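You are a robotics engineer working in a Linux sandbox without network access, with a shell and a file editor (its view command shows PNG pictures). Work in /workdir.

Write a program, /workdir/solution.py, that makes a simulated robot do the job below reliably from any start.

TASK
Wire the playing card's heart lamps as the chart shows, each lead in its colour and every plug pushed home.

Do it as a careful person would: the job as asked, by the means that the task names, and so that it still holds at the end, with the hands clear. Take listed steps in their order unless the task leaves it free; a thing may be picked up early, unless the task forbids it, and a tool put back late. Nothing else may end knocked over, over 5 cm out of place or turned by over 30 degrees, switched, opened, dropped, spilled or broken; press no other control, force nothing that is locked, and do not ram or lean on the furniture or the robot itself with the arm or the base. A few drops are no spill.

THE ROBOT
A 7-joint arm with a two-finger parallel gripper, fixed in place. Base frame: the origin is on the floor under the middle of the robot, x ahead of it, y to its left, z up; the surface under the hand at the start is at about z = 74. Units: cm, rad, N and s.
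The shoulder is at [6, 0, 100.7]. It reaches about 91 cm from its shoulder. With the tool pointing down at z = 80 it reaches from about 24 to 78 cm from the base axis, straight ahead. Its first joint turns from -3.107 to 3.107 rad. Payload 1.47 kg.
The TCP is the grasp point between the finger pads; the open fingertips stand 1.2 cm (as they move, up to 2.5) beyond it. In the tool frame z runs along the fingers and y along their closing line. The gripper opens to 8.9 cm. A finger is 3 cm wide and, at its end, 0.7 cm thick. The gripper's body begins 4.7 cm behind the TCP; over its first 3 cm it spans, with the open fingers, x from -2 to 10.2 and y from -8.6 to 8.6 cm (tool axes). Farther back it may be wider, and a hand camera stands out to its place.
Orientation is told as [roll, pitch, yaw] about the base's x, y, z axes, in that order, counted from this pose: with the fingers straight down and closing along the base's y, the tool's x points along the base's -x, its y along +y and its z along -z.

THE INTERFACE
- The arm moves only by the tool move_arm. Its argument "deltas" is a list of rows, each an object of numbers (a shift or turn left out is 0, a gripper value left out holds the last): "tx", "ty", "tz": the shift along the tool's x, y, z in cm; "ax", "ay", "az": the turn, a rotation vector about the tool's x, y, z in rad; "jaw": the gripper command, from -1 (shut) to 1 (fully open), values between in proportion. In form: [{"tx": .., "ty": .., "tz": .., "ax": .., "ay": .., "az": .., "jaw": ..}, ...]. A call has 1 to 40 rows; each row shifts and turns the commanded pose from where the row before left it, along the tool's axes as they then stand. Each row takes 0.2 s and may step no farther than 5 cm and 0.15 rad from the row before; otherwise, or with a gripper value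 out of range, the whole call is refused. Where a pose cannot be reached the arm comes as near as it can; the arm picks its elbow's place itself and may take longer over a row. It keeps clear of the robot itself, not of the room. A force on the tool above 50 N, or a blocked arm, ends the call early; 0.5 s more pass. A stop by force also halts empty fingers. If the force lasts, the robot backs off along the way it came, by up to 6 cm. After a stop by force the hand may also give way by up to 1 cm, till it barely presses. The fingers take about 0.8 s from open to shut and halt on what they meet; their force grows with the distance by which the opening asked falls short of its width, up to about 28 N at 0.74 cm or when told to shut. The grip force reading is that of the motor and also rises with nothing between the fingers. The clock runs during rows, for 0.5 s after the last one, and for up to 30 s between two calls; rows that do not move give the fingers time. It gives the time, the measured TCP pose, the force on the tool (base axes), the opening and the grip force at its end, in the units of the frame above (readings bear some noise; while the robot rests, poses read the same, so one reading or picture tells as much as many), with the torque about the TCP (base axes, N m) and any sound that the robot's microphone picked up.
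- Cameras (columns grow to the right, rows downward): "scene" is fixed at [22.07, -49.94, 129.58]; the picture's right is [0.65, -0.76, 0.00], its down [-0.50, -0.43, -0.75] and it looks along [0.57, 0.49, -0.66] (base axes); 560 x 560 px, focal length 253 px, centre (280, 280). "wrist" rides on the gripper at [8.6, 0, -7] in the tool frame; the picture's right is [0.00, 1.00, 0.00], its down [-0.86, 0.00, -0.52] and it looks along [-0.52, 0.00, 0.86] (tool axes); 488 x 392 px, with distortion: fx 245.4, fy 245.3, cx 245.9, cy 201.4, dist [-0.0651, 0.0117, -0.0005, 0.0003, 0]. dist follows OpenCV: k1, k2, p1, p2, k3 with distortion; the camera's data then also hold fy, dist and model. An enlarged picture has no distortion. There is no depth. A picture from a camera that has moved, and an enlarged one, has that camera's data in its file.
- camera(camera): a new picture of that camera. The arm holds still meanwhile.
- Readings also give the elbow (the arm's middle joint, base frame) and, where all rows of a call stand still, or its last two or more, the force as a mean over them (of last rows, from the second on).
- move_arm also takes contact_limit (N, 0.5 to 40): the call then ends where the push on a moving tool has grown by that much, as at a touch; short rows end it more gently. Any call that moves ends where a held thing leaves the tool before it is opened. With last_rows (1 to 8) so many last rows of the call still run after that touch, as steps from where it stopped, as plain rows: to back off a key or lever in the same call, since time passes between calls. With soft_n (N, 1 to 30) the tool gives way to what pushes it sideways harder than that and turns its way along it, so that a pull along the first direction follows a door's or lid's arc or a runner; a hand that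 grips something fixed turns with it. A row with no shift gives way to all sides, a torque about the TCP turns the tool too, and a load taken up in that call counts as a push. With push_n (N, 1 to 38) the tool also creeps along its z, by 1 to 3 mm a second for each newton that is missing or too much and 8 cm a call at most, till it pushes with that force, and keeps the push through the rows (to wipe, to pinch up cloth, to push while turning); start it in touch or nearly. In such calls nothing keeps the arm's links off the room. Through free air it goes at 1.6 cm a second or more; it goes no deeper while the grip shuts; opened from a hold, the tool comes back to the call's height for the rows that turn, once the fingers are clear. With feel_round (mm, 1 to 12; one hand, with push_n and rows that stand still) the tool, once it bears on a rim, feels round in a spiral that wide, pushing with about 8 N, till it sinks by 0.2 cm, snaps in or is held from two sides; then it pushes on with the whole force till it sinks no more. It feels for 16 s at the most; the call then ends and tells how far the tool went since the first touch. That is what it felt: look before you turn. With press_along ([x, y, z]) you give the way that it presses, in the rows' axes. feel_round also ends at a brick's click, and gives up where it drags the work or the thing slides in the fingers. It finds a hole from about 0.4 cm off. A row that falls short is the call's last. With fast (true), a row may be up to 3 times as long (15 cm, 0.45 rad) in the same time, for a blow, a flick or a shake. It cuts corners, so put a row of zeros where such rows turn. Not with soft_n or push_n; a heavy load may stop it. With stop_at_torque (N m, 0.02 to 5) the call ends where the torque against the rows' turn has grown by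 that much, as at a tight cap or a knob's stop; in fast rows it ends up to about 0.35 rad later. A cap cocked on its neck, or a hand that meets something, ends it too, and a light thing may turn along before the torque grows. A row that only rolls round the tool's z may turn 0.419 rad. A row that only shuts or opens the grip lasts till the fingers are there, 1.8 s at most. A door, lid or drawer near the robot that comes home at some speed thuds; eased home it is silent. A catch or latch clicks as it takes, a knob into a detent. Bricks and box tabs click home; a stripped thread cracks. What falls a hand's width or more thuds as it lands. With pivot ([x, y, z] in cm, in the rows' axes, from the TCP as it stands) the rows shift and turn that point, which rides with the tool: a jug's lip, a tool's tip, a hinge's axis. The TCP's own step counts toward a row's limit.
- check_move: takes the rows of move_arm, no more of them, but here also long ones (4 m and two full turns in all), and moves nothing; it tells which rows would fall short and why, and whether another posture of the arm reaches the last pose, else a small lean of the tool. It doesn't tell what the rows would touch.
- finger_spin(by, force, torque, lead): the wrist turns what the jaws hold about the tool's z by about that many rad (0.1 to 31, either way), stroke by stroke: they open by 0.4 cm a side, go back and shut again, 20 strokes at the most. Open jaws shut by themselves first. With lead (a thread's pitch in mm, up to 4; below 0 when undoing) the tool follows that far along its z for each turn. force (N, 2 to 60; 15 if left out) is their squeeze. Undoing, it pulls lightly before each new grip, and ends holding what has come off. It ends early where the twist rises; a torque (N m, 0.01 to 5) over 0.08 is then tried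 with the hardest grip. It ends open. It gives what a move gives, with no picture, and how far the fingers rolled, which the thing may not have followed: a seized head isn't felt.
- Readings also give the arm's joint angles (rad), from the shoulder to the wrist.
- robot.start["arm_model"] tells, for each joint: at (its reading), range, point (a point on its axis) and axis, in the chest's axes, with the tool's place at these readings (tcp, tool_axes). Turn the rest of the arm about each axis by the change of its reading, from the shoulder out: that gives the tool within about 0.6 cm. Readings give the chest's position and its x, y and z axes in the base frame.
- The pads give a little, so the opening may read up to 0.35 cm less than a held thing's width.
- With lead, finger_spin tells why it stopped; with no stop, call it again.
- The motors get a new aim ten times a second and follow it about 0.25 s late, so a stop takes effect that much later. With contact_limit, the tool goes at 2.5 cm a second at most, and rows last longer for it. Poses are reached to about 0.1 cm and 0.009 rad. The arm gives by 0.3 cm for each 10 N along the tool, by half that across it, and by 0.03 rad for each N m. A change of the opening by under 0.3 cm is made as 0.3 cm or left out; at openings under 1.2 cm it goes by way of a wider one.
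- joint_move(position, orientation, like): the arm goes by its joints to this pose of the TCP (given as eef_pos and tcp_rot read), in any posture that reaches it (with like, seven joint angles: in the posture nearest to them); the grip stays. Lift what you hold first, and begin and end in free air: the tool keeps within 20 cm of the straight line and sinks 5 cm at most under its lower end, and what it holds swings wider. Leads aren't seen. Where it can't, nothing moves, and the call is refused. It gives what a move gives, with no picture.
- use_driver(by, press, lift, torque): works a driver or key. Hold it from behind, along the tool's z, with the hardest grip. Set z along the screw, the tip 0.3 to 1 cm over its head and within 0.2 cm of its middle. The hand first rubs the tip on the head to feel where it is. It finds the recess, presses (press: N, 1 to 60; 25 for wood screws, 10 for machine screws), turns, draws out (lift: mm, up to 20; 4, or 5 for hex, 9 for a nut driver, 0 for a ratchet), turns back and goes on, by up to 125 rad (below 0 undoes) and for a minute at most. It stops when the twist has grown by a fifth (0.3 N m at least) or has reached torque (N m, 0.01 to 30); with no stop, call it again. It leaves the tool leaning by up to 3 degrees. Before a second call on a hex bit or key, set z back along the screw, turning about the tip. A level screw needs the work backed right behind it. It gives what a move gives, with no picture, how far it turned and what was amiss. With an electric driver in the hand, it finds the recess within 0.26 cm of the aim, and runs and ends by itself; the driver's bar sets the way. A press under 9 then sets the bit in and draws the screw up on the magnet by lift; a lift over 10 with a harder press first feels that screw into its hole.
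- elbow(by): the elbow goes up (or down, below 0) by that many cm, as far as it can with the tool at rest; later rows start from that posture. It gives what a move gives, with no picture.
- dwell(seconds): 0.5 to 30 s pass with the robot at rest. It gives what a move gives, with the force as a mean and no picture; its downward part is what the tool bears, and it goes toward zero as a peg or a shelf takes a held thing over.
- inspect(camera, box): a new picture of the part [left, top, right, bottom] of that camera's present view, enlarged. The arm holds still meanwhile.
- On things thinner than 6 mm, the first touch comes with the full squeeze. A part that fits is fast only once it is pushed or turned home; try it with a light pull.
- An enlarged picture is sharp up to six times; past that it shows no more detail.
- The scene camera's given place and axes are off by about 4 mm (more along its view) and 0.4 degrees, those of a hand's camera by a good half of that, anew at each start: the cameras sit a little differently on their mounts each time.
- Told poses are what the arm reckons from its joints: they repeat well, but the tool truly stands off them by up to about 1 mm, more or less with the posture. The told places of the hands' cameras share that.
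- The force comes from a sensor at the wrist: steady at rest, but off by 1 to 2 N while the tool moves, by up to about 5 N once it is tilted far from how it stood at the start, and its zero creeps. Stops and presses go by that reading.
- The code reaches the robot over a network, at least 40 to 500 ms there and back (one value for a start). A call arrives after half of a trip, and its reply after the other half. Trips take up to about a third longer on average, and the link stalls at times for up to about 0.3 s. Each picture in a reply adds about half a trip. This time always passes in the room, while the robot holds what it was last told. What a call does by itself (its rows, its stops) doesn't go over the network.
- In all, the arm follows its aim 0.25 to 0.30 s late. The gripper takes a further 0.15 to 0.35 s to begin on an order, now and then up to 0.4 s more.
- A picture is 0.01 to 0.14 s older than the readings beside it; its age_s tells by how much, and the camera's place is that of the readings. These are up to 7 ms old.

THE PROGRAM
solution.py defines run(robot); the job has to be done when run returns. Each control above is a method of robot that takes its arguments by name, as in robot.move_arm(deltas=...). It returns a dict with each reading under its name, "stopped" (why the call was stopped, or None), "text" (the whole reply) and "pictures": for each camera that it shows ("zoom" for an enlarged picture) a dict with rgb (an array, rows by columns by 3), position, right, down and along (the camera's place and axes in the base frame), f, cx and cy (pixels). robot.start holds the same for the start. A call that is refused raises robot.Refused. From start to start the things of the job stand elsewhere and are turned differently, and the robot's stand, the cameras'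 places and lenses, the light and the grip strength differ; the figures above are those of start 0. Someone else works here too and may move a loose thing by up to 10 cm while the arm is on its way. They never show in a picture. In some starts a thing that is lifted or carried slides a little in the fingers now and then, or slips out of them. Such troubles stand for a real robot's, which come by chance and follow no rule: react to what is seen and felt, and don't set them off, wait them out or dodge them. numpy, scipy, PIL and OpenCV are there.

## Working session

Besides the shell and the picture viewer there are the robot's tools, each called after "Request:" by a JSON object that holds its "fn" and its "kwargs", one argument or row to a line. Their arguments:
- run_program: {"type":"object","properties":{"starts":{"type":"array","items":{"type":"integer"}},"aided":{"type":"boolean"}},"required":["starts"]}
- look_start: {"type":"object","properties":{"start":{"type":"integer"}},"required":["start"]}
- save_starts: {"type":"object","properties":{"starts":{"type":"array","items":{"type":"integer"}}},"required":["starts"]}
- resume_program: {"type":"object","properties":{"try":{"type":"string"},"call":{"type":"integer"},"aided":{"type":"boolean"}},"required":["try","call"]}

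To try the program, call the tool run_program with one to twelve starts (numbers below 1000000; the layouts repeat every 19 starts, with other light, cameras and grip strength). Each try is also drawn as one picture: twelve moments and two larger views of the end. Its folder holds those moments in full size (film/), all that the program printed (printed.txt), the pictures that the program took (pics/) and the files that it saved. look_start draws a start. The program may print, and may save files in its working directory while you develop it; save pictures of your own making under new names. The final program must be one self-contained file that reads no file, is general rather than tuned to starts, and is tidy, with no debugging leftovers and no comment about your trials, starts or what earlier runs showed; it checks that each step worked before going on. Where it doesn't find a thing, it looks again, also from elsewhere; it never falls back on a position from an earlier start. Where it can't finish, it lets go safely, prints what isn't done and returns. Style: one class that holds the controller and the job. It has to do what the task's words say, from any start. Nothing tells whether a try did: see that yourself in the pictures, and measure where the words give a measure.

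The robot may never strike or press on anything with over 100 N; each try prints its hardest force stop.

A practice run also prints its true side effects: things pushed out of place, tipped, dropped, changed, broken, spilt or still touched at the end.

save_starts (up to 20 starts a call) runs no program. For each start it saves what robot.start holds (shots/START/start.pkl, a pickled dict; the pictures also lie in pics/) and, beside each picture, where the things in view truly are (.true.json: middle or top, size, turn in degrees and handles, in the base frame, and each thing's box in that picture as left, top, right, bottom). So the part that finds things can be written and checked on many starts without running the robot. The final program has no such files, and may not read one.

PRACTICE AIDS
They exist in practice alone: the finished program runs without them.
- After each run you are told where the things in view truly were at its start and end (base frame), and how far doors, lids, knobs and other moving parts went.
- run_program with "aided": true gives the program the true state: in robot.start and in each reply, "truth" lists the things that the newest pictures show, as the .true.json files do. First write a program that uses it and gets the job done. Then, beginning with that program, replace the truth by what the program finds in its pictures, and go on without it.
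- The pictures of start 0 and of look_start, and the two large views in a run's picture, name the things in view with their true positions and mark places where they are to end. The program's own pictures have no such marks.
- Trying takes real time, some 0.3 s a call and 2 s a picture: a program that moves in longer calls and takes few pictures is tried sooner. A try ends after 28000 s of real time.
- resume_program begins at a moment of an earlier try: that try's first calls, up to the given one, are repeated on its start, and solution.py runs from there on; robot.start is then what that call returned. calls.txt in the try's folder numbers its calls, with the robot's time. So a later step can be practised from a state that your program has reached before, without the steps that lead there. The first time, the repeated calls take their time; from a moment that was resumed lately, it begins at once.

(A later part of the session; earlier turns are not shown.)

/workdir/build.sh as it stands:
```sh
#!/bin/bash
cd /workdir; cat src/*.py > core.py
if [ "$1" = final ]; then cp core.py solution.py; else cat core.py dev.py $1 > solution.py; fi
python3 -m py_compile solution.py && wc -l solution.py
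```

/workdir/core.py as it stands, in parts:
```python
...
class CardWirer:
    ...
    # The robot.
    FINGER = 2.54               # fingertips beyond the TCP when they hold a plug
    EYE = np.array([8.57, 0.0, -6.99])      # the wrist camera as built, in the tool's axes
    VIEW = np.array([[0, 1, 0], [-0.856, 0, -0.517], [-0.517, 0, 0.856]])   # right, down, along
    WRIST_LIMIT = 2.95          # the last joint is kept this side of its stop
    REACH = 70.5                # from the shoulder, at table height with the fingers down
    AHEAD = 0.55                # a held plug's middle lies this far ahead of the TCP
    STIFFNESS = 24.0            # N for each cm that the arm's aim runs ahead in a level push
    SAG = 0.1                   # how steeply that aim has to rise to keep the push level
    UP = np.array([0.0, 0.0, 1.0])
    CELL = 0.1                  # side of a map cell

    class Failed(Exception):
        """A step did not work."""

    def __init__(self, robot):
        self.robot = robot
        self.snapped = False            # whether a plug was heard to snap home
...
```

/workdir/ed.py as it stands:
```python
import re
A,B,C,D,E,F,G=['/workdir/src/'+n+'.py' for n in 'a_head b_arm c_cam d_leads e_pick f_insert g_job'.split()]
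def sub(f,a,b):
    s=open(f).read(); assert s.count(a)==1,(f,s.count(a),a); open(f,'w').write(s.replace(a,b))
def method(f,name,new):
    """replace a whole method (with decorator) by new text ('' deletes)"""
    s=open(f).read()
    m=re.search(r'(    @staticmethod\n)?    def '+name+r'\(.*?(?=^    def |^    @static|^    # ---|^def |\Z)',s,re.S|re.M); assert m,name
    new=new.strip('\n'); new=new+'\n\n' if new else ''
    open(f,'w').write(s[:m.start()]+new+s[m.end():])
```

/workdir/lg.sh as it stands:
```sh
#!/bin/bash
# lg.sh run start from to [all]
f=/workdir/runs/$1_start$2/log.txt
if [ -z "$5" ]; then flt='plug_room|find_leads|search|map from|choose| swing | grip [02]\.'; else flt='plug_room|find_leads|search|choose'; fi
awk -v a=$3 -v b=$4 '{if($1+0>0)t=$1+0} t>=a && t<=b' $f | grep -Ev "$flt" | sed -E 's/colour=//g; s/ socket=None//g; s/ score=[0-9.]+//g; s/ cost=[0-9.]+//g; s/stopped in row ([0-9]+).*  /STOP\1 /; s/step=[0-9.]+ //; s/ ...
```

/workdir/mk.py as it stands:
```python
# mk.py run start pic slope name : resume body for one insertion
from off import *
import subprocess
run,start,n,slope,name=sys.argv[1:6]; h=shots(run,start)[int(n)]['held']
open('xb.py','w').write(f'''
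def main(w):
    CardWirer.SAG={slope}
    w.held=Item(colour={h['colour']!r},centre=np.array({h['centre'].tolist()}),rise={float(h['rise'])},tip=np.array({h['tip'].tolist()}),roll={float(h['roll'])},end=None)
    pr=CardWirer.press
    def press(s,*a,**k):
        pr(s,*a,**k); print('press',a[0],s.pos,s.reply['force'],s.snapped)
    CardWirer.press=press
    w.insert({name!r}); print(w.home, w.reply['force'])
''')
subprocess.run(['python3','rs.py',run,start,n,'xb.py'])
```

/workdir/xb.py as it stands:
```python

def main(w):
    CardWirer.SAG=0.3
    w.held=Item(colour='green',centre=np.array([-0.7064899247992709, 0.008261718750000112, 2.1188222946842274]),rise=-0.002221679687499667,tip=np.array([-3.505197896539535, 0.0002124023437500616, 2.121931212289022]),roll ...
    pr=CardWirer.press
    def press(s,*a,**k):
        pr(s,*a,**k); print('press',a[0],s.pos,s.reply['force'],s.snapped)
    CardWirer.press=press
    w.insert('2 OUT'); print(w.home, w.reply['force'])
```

Request:
{"fn": "resume_program", "kwargs": {
  "try": "028_start36",
  "call": 47
}}

```text
start 36: the program ran to its end; ended at 136 s after 17 calls; force stops 0; side effects: none; picture: runs/030_start36/film.png
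truly, at the start (base frame, cm): red lead middle [59.9, 26.4, 74.2]; blue lead middle [51.2, -29.4, 74.2]; blue plug middle [63.8, -30.0, 74.6], turned -122.0 degrees; blue plug middle [61.5, -33.7, 74.6], turned -122.0 degrees; green lead middle [67.1, -32.0, 74.5]; green plug middle [79.6, -32.4, 74.6], turned -128.0 degrees; green plug middle [76.9, -35.8, 74.6], turned -129.0 degrees; green lead middle [51.1, -49.1, 74.2]; green plug middle [63.3, -50.1, 74.6], turned -105.0 degrees; green plug middle [62.2, -54.3, 74.6], turned -105.0 degrees; green lead middle [59.4, 21.5, 74.3]; green plug middle [71.6, 18.7, 74.6], turned -107.0 degrees; green plug middle [70.1, 16.3, 74.6], turned -108.0 degrees; green lead middle [71.3, 38.3, 74.2]
truly, at the end (base frame, cm): red lead middle [59.9, 26.4, 74.2]; blue lead middle [51.2, -29.4, 74.2]; blue plug middle [63.8, -30.0, 74.6], turned -122.0 degrees; blue plug middle [61.5, -33.7, 74.6], turned -122.0 degrees; green lead middle [67.1, -32.0, 74.5]; green plug middle [79.6, -32.4, 74.6], turned -128.0 degrees; green plug middle [76.9, -35.8, 74.6], turned -129.0 degrees; green lead middle [51.1, -49.1, 74.2]; green plug middle [63.3, -50.1, 74.6], turned -105.0 degrees; green plug middle [62.2, -54.3, 74.6], turned -105.0 degrees; green lead middle [50.1, -5.6, 74.8]; green plug middle [55.2, -23.3, 76.0], turned -90.0 degrees; green lead middle [71.3, 38.3, 74.2]
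press 18 [ 54.02 -22.84  78.13] [-17.5, 2.8, 0.8] True
press 18 [ 54.03 -22.84  78.14] [-18.5, 3.4, -0.1] True
{'2 OUT': array([ 54.98944646, -23.19952796,  75.844632  ])} [-0.7, 1.2, -0.7]
```

```bash
cd /workdir && for s in 35 30 32; do grep -m1 -B1 -A6 ">insert 2 OUT" runs/028_start$s/log.txt | cut -c1-150 | grep -E "#|find_rim" | sed -E 's/.*(#[0-9]+)/\1/' | head -3 | tr '\n' ' '; echo; grep -m1 -A5 ">push_home" runs/028_start$s/log.txt | cut -c1-170; done
```

```text
139       find_rim <pic 24> -> [-0.49, 0.01, 2.1] 
145     >push_home [56.15, -23.31, 76.0] False
147       move [52.57, -22.83, 78.11] <rot 0.00 -0.01> step=0.500 limit=5 -> True @ [52.57, -22.79, 78.03] F [0.1, 0.3, 0.5] o 1.15 j [-2.13, -2.78]   #77
149       move [53.47, -22.81, 78.08] step=0.100 limit=6 -> True @ [53.28, -22.79, 78.06] F [-4.8, 1.0, 1.3] o 1.15 j [-2.14, -2.78]   #78
152       press 18 -> None @ [54.31, -22.79, 78.07] F [-17.7, 3.0, 7.2] o 1.15 j [-2.14, -2.79]  SNAP #79
153       press 18 (0.000,0.000,0.000) -> None @ [54.31, -22.79, 78.07] F [-17.4, 2.8, 7.0] o 1.15 j [-2.14, -2.79]   #80
153       depth [56.15, -23.31, 76.0] -> 1.408
#8 178       find_rim <pic 30> -> [-0.66, 0.0, 1.95] 
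184     >push_home [56.21, -23.25, 75.87] False
186       move [52.47, -22.75, 77.84] <rot -0.01 -0.01> step=0.500 limit=5 -> True @ [52.46, -22.73, 77.84] F [-0.5, 0.4, 0.3] o 1.12 j [0.87, -2.83]   #98
188       move [53.37, -22.74, 77.84] step=0.100 limit=6 -> True @ [53.18, -22.78, 77.88] F [-6.0, 0.0, 2.4] o 1.12 j [0.87, -2.83]   #99
191       press 18 -> None @ [53.84, -22.84, 77.77] F [-18.6, 2.5, 6.8] o 1.12 j [0.86, -2.84]   #100
191       depth [56.21, -23.25, 75.87] -> 1.036
193       press 19 (0.020,0.020,0.020,0.020,-0.040,-0.040) -> None @ [54.3, -22.82, 77.69] F [-18.7, 1.3, 5.1] o 1.12 j [0.84, -2.83]  SNAP #101
#6 139       find_rim <pic 24> -> [-0.47, 0.01, 1.92] 
145     >push_home [56.07, -23.32, 76.03] False
147       move [52.52, -23.35, 78.02] <rot 0.00 -0.01> step=0.500 limit=5 -> True @ [52.5, -23.37, 77.97] F [0.1, 0.0, -0.1] o 1.16 j [-0.88, 2.2]   #76
150       move [53.41, -23.35, 78.0] step=0.100 limit=6 -> True @ [53.23, -23.3, 77.97] F [-4.6, 1.4, 1.5] o 1.16 j [-0.88, 2.21]   #77
152       press 18 -> None @ [54.25, -23.34, 77.96] F [-19.2, 4.9, 7.4] o 1.16 j [-0.86, 2.23]  SNAP #78
154       press 18 (0.000,0.000,0.000) -> None @ [54.25, -23.34, 77.95] F [-16.2, 4.3, 5.1] o 1.16 j [-0.86, 2.23]   #79
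154       depth [56.07, -23.32, 76.03] -> 1.392
```

```bash
cd /workdir && grep -m1 -B3 -A2 ">insert 2 OUT" runs/028_start35/log.txt | cut -c1-190; grep -m1 -B3 -A2 ">insert 2 OUT" runs/028_start30/log.txt | cut -c1-190;  python3 mk.py 028 35 24 0.2 "2 OUT"
```

```text
113   >deliver 2 OUT None
129     move [40.65, -16.89, 83.07] <rot -0.24 -0.00> step=2.000 limit=5 -> True @ [40.61, -16.74, 83.15] F [0.1, 0.4, -0.2] o 1.15 j [-1.39, -3.07]   #67
136     move [51.03, -22.85, 83.07] <rot 0.00 -0.00> step=2.000 limit=5 -> True @ [51.12, -22.76, 83.22] F [0.2, 0.4, -0.2] o 1.15 j [-1.98, -2.87]   #69
136   >insert 2 OUT
136     >find_socket 2 OUT
139       move [51.11, -22.82, 78.06] <rot 0.00 -0.01> step=0.500 limit=5 -> True @ [51.07, -22.77, 78.11] F [0.0, 0.4, 0.6] o 1.15 j [-2.1, -2.78]   #70
152   >deliver 2 OUT None
168     move [40.25, -16.87, 83.0] <rot -0.59 -0.00> step=2.000 limit=5 -> True @ [40.29, -16.84, 82.79] F [-0.1, 0.1, 0.1] o 1.12 j [-0.49, -2.97]   #88
173     move [50.57, -22.94, 83.0] <rot -0.01 -0.00> step=2.000 limit=5 -> True @ [50.69, -22.89, 82.94] F [-0.7, 0.5, 0.3] o 1.12 j [0.7, -3.06]   #89
175   >insert 2 OUT
175     >find_socket 2 OUT
178       move [50.53, -22.91, 77.91] <rot -0.01 -0.00> step=0.500 limit=5 -> True @ [50.48, -22.8, 77.75] F [-0.7, 0.7, 0.0] o 1.12 j [0.9, -2.82]   #91
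1474 solution.py
```

Request:
{"fn": "resume_program", "kwargs": {
  "try": "028_start35",
  "call": 69
}}

```text
start 35: the program ran to its end; ended at 166 s after 17 calls; force stops 0; side effects: none; picture: runs/031_start35/film.png
truly, at the start (base frame, cm): red lead middle [49.1, 30.1, 74.2]; red plug middle [60.9, 32.6, 74.6], turned -88.0 degrees; red plug middle [61.1, 28.2, 74.6], turned -88.0 degrees; blue lead middle [70.0, -41.7, 74.2]; blue plug middle [80.0, -34.6, 74.6], turned -65.0 degrees; blue plug middle [81.9, -38.6, 74.6], turned -65.0 degrees; green lead middle [51.5, -38.5, 74.2]; green plug middle [63.1, -34.4, 74.6], turned -81.0 degrees; green plug middle [63.9, -38.7, 74.6], turned -81.0 degrees; green lead middle [54.5, -57.7, 74.2]; green lead middle [53.1, 20.7, 74.2]; green plug middle [65.3, 19.0, 74.6], turned -108.0 degrees; green plug middle [63.9, 14.9, 74.6], turned -107.0 degrees; green lead middle [63.6, 45.3, 74.2]; green plug middle [75.6, 42.5, 74.6], turned -113.0 degrees; green plug middle [73.9, 38.5, 74.6], turned -113.0 degrees
truly, at the end (base frame, cm): blue lead middle [70.0, -41.7, 74.2]; green lead middle [51.5, -38.5, 74.2]; green plug middle [63.1, -34.4, 74.6], turned -81.0 degrees; green plug middle [63.9, -38.7, 74.6], turned -81.0 degrees; green lead middle [54.5, -57.7, 74.2]; green lead middle [44.1, -10.2, 74.5]; green plug middle [55.2, -23.3, 76.0], turned -90.0 degrees
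press 18 [ 54.32 -22.79  78.13] [-19.6, 4.0, 2.3] True
press 18 [ 54.32 -22.79  78.13] [-19.4, 3.9, 2.2] True
{'2 OUT': array([ 55.0545784 , -23.33655103,  76.0266992 ])} [0.4, 0.2, 0.2]
```

```bash
cd /workdir && W=200 ./lg.sh 031 35 140 170 | tail -n 12;  W=200 ./lg.sh 030 36 110 170 | tail -n 10
```

```text
145 find_socket -> [56.14,-23.33,76.03]
145 >push_home [56.14,-23.33,76.03] False
147 move [52.56,-22.85,78.14] <rot 0.00 -0.01> limit=5 -> True @ [52.6,-22.84,78.11] F [0.0,0.5,0.3] o 1.15 j [-2.13,-2.79] #8
149 move [53.48,-22.84,78.13] limit=6 -> True @ [53.29,-22.78,78.09] F [-4.7,1.4,0.2] o 1.15 j [-2.13,-2.79] #9
152 press 18 -> None @ [54.32,-22.79,78.13] F [-19.6,4.0,2.3] o 1.15 j [-2.14,-2.8] SNAP #10
153 press 18 (0.00,0.00,0.00) -> None @ [54.32,-22.79,78.13] F [-19.4,3.9,2.2] o 1.15 j [-2.14,-2.8] #11
153 depth [56.14,-23.33,76.03] -> 1.40
153 push_home -> True
154 move [54.53,-22.79,78.13] -> True @ [54.3,-22.79,78.1] F [-6.2,2.1,-0.5] o 1.15 j [-2.14,-2.79] #12
160 move [54.44,-22.79,87.55] limit=5 -> True @ [54.57,-22.75,87.81] F [0.3,0.3,0.0] o 2.18 j [-1.95,-2.92] #14
162 grip 0 -> None @ [54.58,-22.74,87.79] F [0.3,0.1,0.0] o 0.0 j [-1.95,-2.92] #15
real 54 s
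116 move [52.28,-22.83,77.98] <rot -0.00 -0.01> limit=5 -> True @ [52.27,-22.78,77.95] F [-0.1,0.4,0.2] o 1.12 j [0.91,-2.81] #8
119 move [53.18,-22.81,77.97] limit=6 -> False @ [52.75,-22.81,78.03] F [-0.6,0.1,0.5] o 1.12 j [0.91,-2.81] STOP8 #9
121 press 18 -> None @ [54.02,-22.84,78.13] F [-17.5,2.8,0.8] o 1.12 j [0.89,-2.83] SNAP #10
123 press 18 (0.00,0.00,0.00) -> None @ [54.03,-22.84,78.14] F [-18.5,3.4,-0.1] o 1.12 j [0.89,-2.84] #11
123 depth [56.07,-23.34,75.84] -> 1.39
123 push_home -> True
124 move [54.24,-22.84,78.14] -> True @ [54.01,-22.83,78.11] F [-11.5,2.3,-1.0] o 1.12 j [0.89,-2.83] #12
130 move [54.15,-22.84,87.54] limit=5 -> True @ [54.45,-22.82,87.92] F [-0.1,0.2,-0.1] o 2.24 j [1.05,-2.99] #14
132 grip 0 -> None @ [54.46,-22.8,87.9] F [-0.2,0.2,0.0] o 0.0 j [1.04,-2.99] #15
real 41 s
```

```bash
cd /workdir && python3 - <<'EOF'
from ed import *
sub(A,"    SAG = 0.1                   # how steeply that aim has to rise to keep the push level\n","    SAG = 0.25                  # the angle at which that aim has to rise to keep the push level\n")
EOF
./build.sh
```

```text
1458 solution.py
```

Request:
{"fn": "run_program", "kwargs": {
  "starts": [30,36,39,40,41,42,43,44,45,46,47,48],
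  "aided": false
}}

```text
start 30: the program ran to its end; ended at 1239 s after 682 calls; force stops 0; side effects: none; picture: runs/032_start30/film.png
truly, at the start (base frame, cm): red lead middle [49.1, 33.8, 74.2]; red plug middle [61.0, 31.8, 74.6], turned -110.0 degrees; red plug middle [59.5, 27.7, 74.6], turned -110.0 degrees; blue lead middle [56.8, -31.5, 74.4]; blue plug middle [68.8, -30.9, 74.6], turned -102.0 degrees; blue plug middle [68.7, -35.7, 74.6], turned -97.0 degrees; green lead middle [67.3, -34.7, 74.2]; green plug middle [79.2, -38.0, 74.6], turned -115.0 degrees; green plug middle [77.3, -42.0, 74.6], turned -115.0 degrees; green lead middle [61.4, -47.7, 74.2]; green plug middle [73.5, -49.4, 74.6], turned -108.0 degrees; green plug middle [72.2, -53.6, 74.6], turned -108.0 degrees; green lead middle [66.5, 22.7, 74.3]; green plug middle [79.0, 21.3, 74.6], turned -120.0 degrees; green plug middle [76.8, 17.5, 74.6], turned -120.0 degrees; green lead middle [67.4, 26.8, 74.2]
truly, at the end (base frame, cm): red lead middle [55.4, 2.5, 76.5]; red plug middle [70.5, -3.4, 76.0], turned -90.0 degrees; red plug middle [55.0, -2.8, 76.0], turned -90.0 degrees; blue lead middle [54.9, -13.3, 76.1]; blue plug middle [55.2, -11.7, 76.0], turned -90.0 degrees; blue plug middle [70.7, -7.0, 76.0], turned -90.0 degrees; green lead middle [60.6, -18.4, 78.5]; green plug middle [70.7, -19.7, 76.0], turned -90.0 degrees; green plug middle [70.7, -10.6, 76.0], turned -90.0 degrees; green lead middle [53.8, -21.9, 79.1]; green plug middle [55.2, -19.7, 76.0], turned -90.0 degrees; green plug middle [70.7, -23.3, 76.0], turned -90.0 degrees; green lead middle [47.3, -7.4, 74.8]; green plug middle [55.2, 9.3, 76.0], turned -90.0 degrees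; green plug middle [55.2, -23.3, 76.0], turned -91.0 degrees; green lead middle [54.7, 12.8, 75.6]
green lead: 2 OUT to 3 IN
green lead: 3 OUT to 4 IN
green lead: 2 IN to 1 OUT
red lead: battery to controller POWER
blue lead: button to controller BUTTON
green lead: 1 IN to controller OUT

start 36: the program ran to its end; ended at 1339 s after 656 calls; force stops 0; side effects: none; picture: runs/032_start36/film.png
truly, at the start (base frame, cm): red lead middle [59.9, 26.4, 74.2]; blue lead middle [51.2, -29.4, 74.2]; blue plug middle [63.8, -30.0, 74.6], turned -122.0 degrees; blue plug middle [61.5, -33.7, 74.6], turned -122.0 degrees; green lead middle [67.1, -32.0, 74.5]; green plug middle [79.6, -32.4, 74.6], turned -128.0 degrees; green plug middle [76.9, -35.8, 74.6], turned -129.0 degrees; green lead middle [51.1, -49.1, 74.2]; green plug middle [63.3, -50.1, 74.6], turned -105.0 degrees; green plug middle [62.2, -54.3, 74.6], turned -105.0 degrees; green lead middle [59.4, 21.5, 74.3]; green plug middle [71.6, 18.7, 74.6], turned -107.0 degrees; green plug middle [70.1, 16.3, 74.6], turned -108.0 degrees; green lead middle [71.3, 38.3, 74.2]
truly, at the end (base frame, cm): red lead middle [55.5, 2.6, 76.5]; red plug middle [70.5, -3.4, 76.0], turned -90.0 degrees; red plug middle [55.0, -2.8, 76.0], turned -90.0 degrees; blue lead middle [56.3, -14.8, 76.6]; blue plug middle [55.2, -11.7, 76.0], turned -90.0 degrees; blue plug middle [70.7, -7.0, 76.0], turned -90.0 degrees; green lead middle [60.0, -14.9, 77.5]; green plug middle [70.7, -19.7, 76.0], turned -90.0 degrees; green plug middle [70.7, -10.6, 76.0], turned -90.0 degrees; green lead middle [54.9, -26.8, 75.6]; green plug middle [55.2, -19.7, 76.0], turned -90.0 degrees; green plug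 middle [70.7, -23.3, 76.0], turned -90.0 degrees; green lead middle [47.3, -6.9, 74.6]; green plug middle [55.2, 9.3, 76.0], turned -90.0 degrees; green plug middle [55.2, -23.3, 76.0], turned -90.0 degrees; green lead middle [54.8, 12.9, 75.6]
green lead: 2 OUT to 3 IN
green lead: 3 OUT to 4 IN
green lead: 2 IN to 1 OUT
red lead: battery to controller POWER
blue lead: button to controller BUTTON
green lead: 1 IN to controller OUT

start 39: the program ran to its end; ended at 1563 s after 763 calls; force stops 0; side effects: none; picture: runs/032_start39/film.png
truly, at the start (base frame, cm): red lead middle [46.4, 28.2, 74.2]; red plug middle [58.3, 30.0, 74.6], turned -92.0 degrees; red plug middle [58.2, 25.6, 74.6], turned -92.0 degrees; blue lead middle [70.3, -28.2, 74.2]; blue plug middle [82.0, -23.9, 74.6], turned -91.0 degrees; blue plug middle [81.9, -28.2, 74.6], turned -91.0 degrees; green lead middle [52.6, -38.5, 74.2]; green plug middle [63.9, -33.6, 74.6], turned -77.0 degrees; green plug middle [64.9, -37.9, 74.6], turned -77.0 degrees; green lead middle [61.6, -56.1, 74.2]; green plug middle [70.9, -48.8, 74.6], turned -53.0 degrees; green plug middle [73.5, -52.3, 74.6], turned -53.0 degrees; green lead middle [54.2, 24.7, 74.3]; green plug middle [65.4, 24.6, 74.6], turned -84.0 degrees; green plug middle [65.9, 20.2, 74.6], turned -84.0 degrees; green lead middle [69.1, 25.0, 74.3]
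truly, at the end (base frame, cm): red lead middle [54.6, 6.6, 76.3]; red plug middle [70.5, 1.6, 76.0], turned -90.0 degrees; red plug middle [55.0, 2.2, 76.0], turned -90.0 degrees; blue lead middle [54.7, -2.0, 76.6]; blue plug middle [55.2, -6.7, 76.0], turned -90.0 degrees; blue plug middle [70.7, -2.0, 76.0], turned -90.0 degrees; green lead middle [54.9, -21.9, 75.6]; green plug middle [55.2, -14.7, 76.0], turned -90.0 degrees; green plug middle [70.7, -18.3, 76.0], turned -90.0 degrees; green lead middle [59.6, -10.5, 77.1]; green plug middle [70.7, -14.7, 76.0], turned -90.0 degrees; green plug middle [70.7, -5.6, 76.0], turned -90.0 degrees; green lead middle [55.6, 19.1, 74.9]; green plug middle [70.7, 14.3, 76.0], turned -90.0 degrees; green plug middle [55.2, 10.7, 76.0], turned -90.0 degrees; green lead middle [47.2, -1.7, 74.7]
green lead: 2 OUT to 3 IN
green lead: 3 OUT to 4 IN
green lead: 2 IN to 1 OUT
red lead: battery to controller POWER
blue lead: button to controller BUTTON
green lead: 1 IN to controller OUT

start 40: the program ran to its end; ended at 1268 s after 660 calls; force stops 0; side effects: none; picture: runs/032_start40/film.png
truly, at the start (base frame, cm): red lead middle [56.4, 42.5, 74.2]; red plug middle [68.3, 40.5, 74.6], turned -110.0 degrees; red plug middle [66.8, 36.3, 74.6], turned -110.0 degrees; blue lead middle [54.4, -24.2, 74.2]; blue plug middle [66.1, -20.5, 74.6], turned -83.0 degrees; blue plug middle [66.7, -24.9, 74.6], turned -83.0 degrees; green lead middle [70.2, -42.5, 74.2]; green lead middle [60.0, -31.7, 74.2]; green plug middle [72.1, -29.2, 74.6], turned -88.0 degrees; green lead middle [51.1, 31.1, 74.2]; green plug middle [63.4, 31.1, 74.6], turned -100.0 degrees; green plug middle [62.6,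 26.8, 74.6], turned -100.0 degrees; green lead middle [71.6, 30.1, 74.2]; green plug middle [80.8, 38.0, 74.6], turned -59.0 degrees; green plug middle [83.0, 34.2, 74.6], turned -59.0 degrees
truly, at the end (base frame, cm): red lead middle [55.3, 12.4, 76.5]; red plug middle [70.5, 6.6, 76.1], turned -90.0 degrees; red plug middle [55.0, 7.2, 76.0], turned -90.0 degrees; blue lead middle [56.7, -5.9, 76.4]; blue plug middle [55.2, -1.7, 76.0], turned -90.0 degrees; blue plug middle [70.7, 3.0, 76.0], turned -90.0 degrees; green lead middle [59.8, -4.4, 78.0]; green plug middle [70.7, -9.7, 76.0], turned -90.0 degrees; green plug middle [70.7, -0.6, 76.0], turned -90.0 degrees; green lead middle [53.6, -13.7, 76.2]; green plug middle [55.2, -9.7, 76.0], turned -90.0 degrees; green plug middle [70.7, -13.3, 76.0], turned -90.0 degrees; green lead middle [47.3, 3.0, 74.7]; green plug middle [55.2, 19.3, 76.0], turned -90.0 degrees; green plug middle [55.2, -13.3, 76.0], turned -91.0 degrees; green lead middle [54.4, 22.7, 75.0]
green lead: 2 OUT to 3 IN
green lead: 3 OUT to 4 IN
green lead: 2 IN to 1 OUT
red lead: battery to controller POWER
blue lead: button to controller BUTTON
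green lead: 1 IN to controller OUT

start 41: the program ran to its end; ended at 1151 s after 634 calls; force stops 0; side effects: none; picture: runs/032_start41/film.png
truly, at the start (base frame, cm): red lead middle [66.8, 24.6, 74.2]; red plug middle [78.0, 25.1, 74.6], turned -83.0 degrees; red plug middle [78.6, 20.8, 74.6], turned -83.0 degrees; blue lead middle [70.8, -35.4, 74.2]; blue plug middle [82.9, -32.9, 74.6], turned -89.0 degrees; blue plug middle [83.0, -37.3, 74.6], turned -89.0 degrees; green lead middle [52.3, -37.1, 74.2]; green plug middle [63.6, -41.8, 74.6], turned -123.0 degrees; green plug middle [61.2, -45.5, 74.6], turned -123.0 degrees; green lead middle [61.5, -54.5, 74.2]; green plug middle [72.7, -49.3, 74.6], turned -75.0 degrees; green plug middle [73.8, -53.6, 74.6], turned -75.0 degrees; green lead middle [47.7, 19.7, 74.2]; green plug middle [59.3, 23.5, 74.6], turned -82.0 degrees; green plug middle [60.0, 19.2, 74.6], turned -82.0 degrees; green lead middle [55.5, 44.3, 74.2]
truly, at the end (base frame, cm): red lead middle [55.8, 3.0, 76.5]; red plug middle [70.5, -3.4, 76.0], turned -90.0 degrees; red plug middle [55.0, -2.8, 76.0], turned -90.0 degrees; blue lead middle [55.1, -13.5, 76.3]; blue plug middle [55.2, -11.7, 76.0], turned -90.0 degrees; blue plug middle [70.7, -7.0, 76.0], turned -90.0 degrees; green lead middle [54.8, -26.7, 75.6]; green plug middle [55.2, -19.7, 76.0], turned -90.0 degrees; green plug middle [70.7, -23.3, 76.0], turned -90.0 degrees; green lead middle [59.6, -15.3, 77.4]; green plug middle [70.7, -19.7, 76.0], turned -90.0 degrees; green plug middle [70.7, -10.6, 76.0], turned -90.0 degrees; green lead middle [47.3, -7.1, 74.7]; green plug middle [55.2, 9.3, 76.0], turned -89.0 degrees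; green plug middle [55.2, -23.3, 76.0], turned -90.0 degrees; green lead middle [54.6, 12.5, 75.6]
green lead: 2 OUT to 3 IN
green lead: 3 OUT to 4 IN
green lead: 2 IN to 1 OUT
red lead: battery to controller POWER
blue lead: button to controller BUTTON
green lead: 1 IN to controller OUT

start 42: the program ran to its end; ended at 2971 s after 1505 calls; force stops 0; side effects: none; picture: runs/032_start42/film.png
truly, at the start (base frame, cm): red lead middle [45.2, 36.9, 74.2]; red plug middle [56.8, 40.3, 74.6], turned -84.0 degrees; red plug middle [57.3, 35.9, 74.6], turned -84.0 degrees; blue lead middle [54.6, -20.4, 74.2]; blue plug middle [67.2, -19.9, 74.6], turned -110.0 degrees; blue plug middle [65.7, -24.0, 74.6], turned -110.0 degrees; green lead middle [69.5, -28.1, 74.3]; green plug middle [81.7, -27.1, 74.6], turned -93.0 degrees; green plug middle [81.5, -31.4, 74.6], turned -95.0 degrees; green lead middle [62.8, -31.3, 74.3]; green plug middle [73.4, -37.0, 74.6], turned -134.0 degrees; green plug middle [70.9, -40.9, 74.6], turned -128.0 degrees; green lead middle [60.7, 27.7, 74.2]; green plug middle [71.1, 33.2, 74.6], turned -62.0 degrees; green plug middle [73.2, 29.3, 74.6], turned -62.0 degrees; green lead middle [52.7, 45.9, 74.2]
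truly, at the end (base frame, cm): red lead middle [55.4, 12.4, 76.5]; red plug middle [70.5, 6.6, 76.0], turned -90.0 degrees; red plug middle [55.0, 7.2, 76.0], turned -90.0 degrees; blue lead middle [58.5, -5.1, 77.6]; blue plug middle [70.7, 3.0, 76.0], turned 90.0 degrees; blue plug middle [55.2, -1.7, 76.0], turned -90.0 degrees; green lead middle [60.9, -7.4, 77.4]; green plug middle [70.7, -9.7, 76.0], turned -90.0 degrees; green plug middle [70.7, -0.6, 76.0], turned -90.0 degrees; green lead middle [55.6, -16.5, 76.0]; green plug middle [55.2, -9.7, 76.0], turned -90.0 degrees; green plug middle [70.7, -13.3, 76.0], turned -89.0 degrees; green lead middle [47.4, 3.2, 74.7]; green plug middle [55.2, 19.3, 76.0], turned -90.0 degrees; green plug middle [55.2, -13.3, 76.0], turned -90.0 degrees; green lead middle [54.6, 22.7, 75.6]
 BUTTON: the fingers did not close on a cable; trying again
controller BUTTON: the fingers did not close on a cable; trying again
controller BUTTON: the fingers did not close on a cable; trying again
controller BUTTON: the fingers landed on something; trying again
controller BUTTON: the fingers landed on something; trying again
controller BUTTON: the fingers did not close on a cable; trying again
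controller BUTTON: the fingers did not close on a cable; trying again
controller BUTTON: the fingers did not close on a cable; trying again
controller BUTTON: the fingers did not close on a cable; trying again
controller BUTTON: the fingers landed on something; trying again
controller BUTTON: the fingers did not close on a cable; trying again
controller BUTTON: the fingers did not close on a cable; trying again
controller BUTTON: the fingers did not close on a cable; trying again
controller BUTTON: the fingers did not close on a cable; trying again
the blue lead did not go into controller BUTTON
controller BUTTON: the fingers did not close on a cable; trying again
controller BUTTON: the fingers did not close on a cable; trying again
controller BUTTON: the fingers did not close on a cable; trying again
controller BUTTON: the fingers did not close on a cable; trying again
controller BUTTON: the fingers did not close on a cable; trying again
controller BUTTON: the fingers did not close on a cable; trying again
controller BUTTON: the fingers did not close on a cable; trying again
controller BUTTON: the fingers landed on something; trying again
controller BUTTON: the fingers landed on something; trying again
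controller BUTTON: the fingers did not close on a cable; trying again
controller BUTTON: the fingers did not close on a cable; trying again
controller BUTTON: the fingers did not close on a cable; trying again
controller BUTTON: the fingers did not close on a cable; trying again
controller BUTTON: the fingers landed on something; trying again
controller BUTTON: the fingers did not close on a cable; trying again
controller BUTTON: the fingers did not close on a cable; trying again
controller BUTTON: the fingers did not close on a cable; trying again
controller BUTTON: the fingers did not close on a cable; trying again
the blue lead did not go into controller BUTTON
green lead: 1 IN to controller OUT
controller BUTTON: the fingers landed on something; trying again
controller BUTTON: the fingers landed on something; trying again
blue lead: button to controller BUTTON

start 43: the program ran to its end; ended at 1273 s after 753 calls; force stops 0; side effects: none; picture: runs/032_start43/film.png
truly, at the start (base frame, cm): red lead middle [60.0, 26.0, 74.2]; red plug middle [71.3, 30.2, 74.6], turned -80.0 degrees; red plug middle [72.0, 25.8, 74.6], turned -80.0 degrees; blue lead middle [52.6, -39.6, 74.2]; blue plug middle [61.6, -31.3, 74.6], turned -57.0 degrees; blue plug middle [64.0, -35.0, 74.6], turned -57.0 degrees; green lead middle [65.8, -40.9, 74.3]; green plug middle [77.3, -34.8, 74.6], turned -70.0 degrees; green plug middle [77.1, -39.6, 74.6], turned -66.0 degrees; green lead middle [59.1, -47.3, 74.3]; green plug middle [70.9, -46.1, 74.6], turned -100.0 degrees; green plug middle [71.3, -51.0, 74.6], turned -97.0 degrees; green lead middle [56.6, 16.4, 74.2]; green plug middle [67.5, 20.1, 74.6], turned -67.0 degrees; green plug middle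 [69.2, 16.1, 74.6], turned -67.0 degrees; green lead middle [52.9, 35.6, 74.2]
truly, at the end (base frame, cm): red lead middle [55.5, 2.6, 76.5]; red plug middle [70.5, -3.4, 76.0], turned -90.0 degrees; red plug middle [55.0, -2.8, 76.0], turned -90.0 degrees; blue lead middle [54.8, -13.6, 76.1]; blue plug middle [55.2, -11.7, 76.0], turned -90.0 degrees; blue plug middle [70.7, -7.0, 76.0], turned -90.0 degrees; green lead middle [59.7, -14.7, 78.0]; green plug middle [70.7, -10.6, 76.0], turned -90.0 degrees; green plug middle [70.7, -19.7, 76.0], turned -90.0 degrees; green lead middle [54.6, -26.2, 75.5]; green plug middle [55.2, -19.7, 76.0], turned -90.0 degrees; green plug middle [70.7, -23.3, 76.0], turned -90.0 degrees; green lead middle [57.2, 13.7, 75.2]; green plug middle [55.1, 5.7, 76.0], turned -90.0 degrees; green plug middle [70.7, 9.3, 76.0], turned -90.0 degrees; green lead middle [47.3, -6.8, 74.6]
green lead: 2 OUT to 3 IN
3 OUT: the fingers landed on something; trying again
4 IN: the fingers did not close on a cable; trying again
green lead: 3 OUT to 4 IN
green lead: 2 IN to 1 OUT
red lead: battery to controller POWER
blue lead: button to controller BUTTON
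green lead: 1 IN to controller OUT

start 44: the program ran to its end; ended at 1234 s after 634 calls; force stops 0; side effects: none; picture: runs/032_start44/film.png
truly, at the start (base frame, cm): red lead middle [68.9, 35.8, 74.2]; red plug middle [80.0, 40.6, 74.6], turned -77.0 degrees; red plug middle [80.9, 36.3, 74.6], turned -77.0 degrees; blue lead middle [72.2, -30.7, 74.2]; blue plug middle [83.3, -25.4, 74.6], turned -75.0 degrees; blue plug middle [84.4, -29.7, 74.6], turned -75.0 degrees; green lead middle [67.0, -40.4, 74.2]; green lead middle [48.0, -35.2, 74.2]; green plug middle [59.9, -38.2, 74.6], turned -115.0 degrees; green plug middle [58.1, -42.2, 74.6], turned -115.0 degrees; green lead middle [60.4, 35.2, 74.3]; green plug middle [72.7, 32.0, 74.6], turned -107.0 degrees; green plug middle [70.1, 28.7, 74.6], turned -108.0 degrees; green lead middle [50.9, 54.3, 74.2]
truly, at the end (base frame, cm): red lead middle [55.5, 12.5, 76.5]; red plug middle [70.5, 6.6, 76.0], turned -90.0 degrees; red plug middle [55.0, 7.2, 76.0], turned -90.0 degrees; blue lead middle [55.1, -3.6, 76.2]; blue plug middle [55.2, -1.7, 76.0], turned -90.0 degrees; blue plug middle [70.7, 3.0, 76.0], turned -90.0 degrees; green lead middle [60.3, -6.3, 77.1]; green plug middle [70.7, -9.7, 76.0], turned -90.0 degrees; green plug middle [70.7, -0.6, 76.0], turned -90.0 degrees; green lead middle [54.7, -16.7, 75.6]; green plug middle [55.2, -9.7, 76.0], turned -90.0 degrees; green plug middle [70.7, -13.3, 76.0], turned -90.0 degrees; green lead middle [54.7, 22.7, 75.6]; green plug middle [70.7, 19.3, 76.0], turned -90.0 degrees; green plug middle [55.2, 15.7, 76.0], turned -90.0 degrees; green lead middle [47.3, 3.0, 74.7]
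green lead: 2 OUT to 3 IN
green lead: 3 OUT to 4 IN
green lead: 2 IN to 1 OUT
red lead: battery to controller POWER
blue lead: button to controller BUTTON
green lead: 1 IN to controller OUT

start 45: the program ran to its end; ended at 1735 s after 849 calls; force stops 0; side effects: none; picture: runs/032_start45/film.png
truly, at the start (base frame, cm): red lead middle [50.2, 25.6, 74.4]; red plug middle [60.9, 29.6, 74.6], turned -70.0 degrees; red plug middle [62.4, 25.5, 74.6], turned -70.0 degrees; blue lead middle [56.5, -22.4, 74.2]; blue plug middle [68.9, -21.0, 74.6], turned -101.0 degrees; blue plug middle [68.0, -25.3, 74.6], turned -101.0 degrees; green lead middle [66.3, -35.4, 74.2]; green lead middle [62.2, -51.6, 74.2]; green plug middle [71.8, -44.0, 74.6], turned -62.0 degrees; green plug middle [73.9, -47.9, 74.6], turned -62.0 degrees; green lead middle [61.1, 34.3, 74.2]; green plug middle [73.4, 35.4, 74.6], turned -95.0 degrees; green plug middle [73.0, 31.1, 74.6], turned -95.0 degrees; green lead middle [59.2, 53.3, 74.2]; green plug middle [70.6, 48.7, 74.6], turned -122.0 degrees; green plug middle [68.3, 45.0, 74.6], turned -122.0 degrees
truly, at the end (base frame, cm): red lead middle [53.8, 3.2, 75.6]; red plug middle [54.9, 7.2, 76.0], turned -89.0 degrees; red plug middle [70.5, 6.6, 76.0], turned -90.0 degrees; blue lead middle [56.7, -6.0, 76.4]; blue plug middle [55.2, -1.7, 76.0], turned -90.0 degrees; blue plug middle [70.7, 3.0, 76.0], turned -89.0 degrees; green lead middle [53.8, 15.1, 76.2]; green plug middle [55.2, 15.7, 76.0], turned -90.0 degrees; green plug middle [70.7, 19.3, 76.0], turned -90.0 degrees; green lead middle [53.4, -13.3, 76.1]; green plug middle [55.2, -9.7, 76.0], turned -90.0 degrees; green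 plug middle [70.7, -13.3, 76.0], turned -90.0 degrees; green lead middle [60.0, -4.2, 77.0]; green plug middle [70.7, -0.6, 76.0], turned -90.0 degrees; green plug middle [70.7, -9.7, 76.0], turned -90.0 degrees; green lead middle [47.3, 3.1, 74.7]
green lead: 2 OUT to 3 IN
green lead: 3 OUT to 4 IN
green lead: 2 IN to 1 OUT
red lead: battery to controller POWER
blue lead: button to controller BUTTON
1 IN: the cable is not where it was; trying again
green lead: 1 IN to controller OUT

start 46: the program ran to its end; ended at 1166 s after 677 calls; force stops 0; side effects: none; picture: runs/032_start46/film.png
truly, at the start (base frame, cm): red lead middle [70.1, 33.8, 74.2]; red plug middle [78.1, 42.9, 74.6], turned -52.0 degrees; red plug middle [80.8, 39.4, 74.6], turned -52.0 degrees; blue lead middle [52.2, -22.6, 74.2]; blue plug middle [64.0, -19.2, 74.6], turned -84.0 degrees; blue plug middle [64.4, -23.6, 74.6], turned -84.0 degrees; green lead middle [69.4, -28.7, 74.2]; green plug middle [81.8, -27.5, 74.6], turned -102.0 degrees; green plug middle [80.9, -31.8, 74.6], turned -102.0 degrees; green lead middle [70.2, -36.4, 74.2]; green plug middle [82.5, -36.9, 74.6], turned -103.0 degrees; green plug middle [81.5, -41.2, 74.6], turned -103.0 degrees; green lead middle [55.0, 26.5, 74.3]; green plug middle [65.6, 31.0, 74.6], turned -63.0 degrees; green plug middle [67.6, 27.1, 74.6], turned -63.0 degrees; green lead middle [49.1, 42.1, 74.2]
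truly, at the end (base frame, cm): red lead middle [55.4, 12.4, 76.5]; red plug middle [70.5, 6.6, 76.0], turned -90.0 degrees; red plug middle [55.0, 7.2, 76.0], turned -90.0 degrees; blue lead middle [55.0, -3.4, 76.4]; blue plug middle [55.2, -1.7, 76.0], turned -90.0 degrees; blue plug middle [70.7, 3.0, 76.0], turned -90.0 degrees; green lead middle [55.3, -17.3, 75.6]; green plug middle [55.2, -9.7, 76.0], turned -90.0 degrees; green plug middle [70.7, -13.3, 76.0], turned -90.0 degrees; green lead middle [59.5, -5.2, 77.4]; green plug middle [70.7, -9.7, 76.0], turned -90.0 degrees; green plug middle [70.7, -0.6, 76.0], turned -90.0 degrees; green lead middle [47.4, 3.2, 74.7]; green plug middle [55.2, 19.3, 76.0], turned -90.0 degrees; green plug middle [55.2, -13.3, 76.0], turned -90.0 degrees; green lead middle [54.6, 22.7, 75.6]
green lead: 2 OUT to 3 IN
green lead: 3 OUT to 4 IN
green lead: 2 IN to 1 OUT
red lead: battery to controller POWER
blue lead: button to controller BUTTON
green lead: 1 IN to controller OUT

start 47: the program ran to its end; ended at 1400 s after 736 calls; force stops 0; side effects: none; picture: runs/032_start47/film.png
truly, at the start (base frame, cm): red lead middle [53.3, 28.1, 74.3]; red plug middle [65.4, 31.4, 74.6], turned -84.0 degrees; red plug middle [64.5, 28.0, 74.6], turned -76.0 degrees; blue lead middle [61.0, -30.9, 74.2]; blue plug middle [71.6, -35.5, 74.6], turned -117.0 degrees; green lead middle [60.0, -39.6, 74.3]; green plug middle [73.0, -41.0, 74.6], turned -102.0 degrees; green plug middle [70.5, -42.7, 74.6], turned -94.0 degrees; green lead middle [63.3, -46.1, 74.3]; green plug middle [74.4, -50.5, 74.6], turned -123.0 degrees; green plug middle [72.7, -54.5, 74.6], turned -123.0 degrees; green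 lead middle [61.5, 22.6, 74.3]; green plug middle [73.6, 21.3, 74.6], turned -104.0 degrees; green plug middle [72.7, 17.4, 74.6], turned -109.0 degrees; green lead middle [64.9, 42.2, 74.2]; green plug middle [77.2, 42.2, 74.6], turned -100.0 degrees
truly, at the end (base frame, cm): red lead middle [55.3, 2.3, 76.5]; red plug middle [70.5, -3.4, 76.0], turned -90.0 degrees; red plug middle [55.0, -2.8, 76.0], turned -90.0 degrees; blue lead middle [53.1, -9.7, 76.3]; blue plug middle [70.7, -7.0, 76.0], turned 90.0 degrees; blue plug middle [55.2, -11.7, 76.0], turned -90.0 degrees; green lead middle [53.2, -24.5, 75.6]; green plug middle [55.2, -19.7, 76.0], turned -90.0 degrees; green plug middle [70.7, -23.3, 76.0], turned -90.0 degrees; green lead middle [59.6, -15.2, 77.1]; green plug middle [70.7, -19.7, 76.0], turned -90.0 degrees; green plug middle [70.7, -10.6, 76.0], turned -90.0 degrees; green lead middle [47.4, -6.8, 74.6]; green plug middle [55.2, 9.3, 76.0], turned -90.0 degrees; green plug middle [55.2, -23.3, 76.0], turned -90.0 degrees; green lead middle [54.8, 12.9, 75.6]
green lead: 2 OUT to 3 IN
green lead: 3 OUT to 4 IN
green lead: 2 IN to 1 OUT
red lead: battery to controller POWER
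button: the fingers landed on something; trying again
blue lead: button to controller BUTTON
green lead: 1 IN to controller OUT

start 48: the program ran to its end; ended at 1237 s after 693 calls; force stops 0; side effects: none; picture: runs/032_start48/film.png
truly, at the start (base frame, cm): red lead middle [71.9, 29.3, 74.3]; red plug middle [82.6, 23.5, 74.6], turned -108.0 degrees; blue lead middle [57.2, -31.7, 74.2]; blue plug middle [69.6, -30.4, 74.6], turned -102.0 degrees; blue plug middle [68.7, -34.7, 74.6], turned -102.0 degrees; green lead middle [71.6, -37.5, 74.2]; green plug middle [83.4, -34.5, 74.6], turned -68.0 degrees; green lead middle [63.0, -53.2, 74.2]; green plug middle [73.2, -46.4, 74.6], turned -66.0 degrees; green plug middle [75.0, -50.4, 74.6], turned -66.0 degrees; green lead middle [49.2, 16.2, 74.2]; green plug middle [60.3, 20.4, 74.6], turned -72.0 degrees; green plug middle [61.7, 16.2, 74.6], turned -72.0 degrees; green lead middle [68.8, 36.9, 74.4]; green plug middle [80.2, 42.0, 74.6], turned -77.0 degrees; green plug middle [80.9, 37.8, 74.6], turned -78.0 degrees
truly, at the end (base frame, cm): red lead middle [55.3, 2.3, 76.7]; red plug middle [70.5, -3.4, 76.0], turned -90.0 degrees; red plug middle [55.0, -2.8, 76.0], turned -90.0 degrees; blue lead middle [56.4, -14.5, 76.6]; blue plug middle [55.2, -11.7, 76.0], turned -90.0 degrees; blue plug middle [70.7, -7.0, 76.0], turned -90.0 degrees; green lead middle [54.0, -25.9, 75.6]; green plug middle [55.2, -19.7, 76.0], turned -90.0 degrees; green plug middle [70.7, -23.3, 76.0], turned -90.0 degrees; green lead middle [59.6, -15.3, 77.6]; green plug middle [70.7, -19.7, 76.0], turned -90.0 degrees; green plug middle [70.7, -10.6, 76.0], turned -90.0 degrees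; green lead middle [47.5, -7.4, 75.5]; green plug middle [55.2, -23.3, 76.0], turned -90.0 degrees; green plug middle [55.2, 9.3, 76.0], turned 90.0 degrees; green lead middle [56.8, 12.8, 75.4]
2 OUT: the fingers landed on something; trying again
green lead: 2 OUT to 3 IN
green lead: 3 OUT to 4 IN
green lead: 2 IN to 1 OUT
red lead: battery to controller POWER
blue lead: button to controller BUTTON
green lead: 1 IN to controller OUT
```

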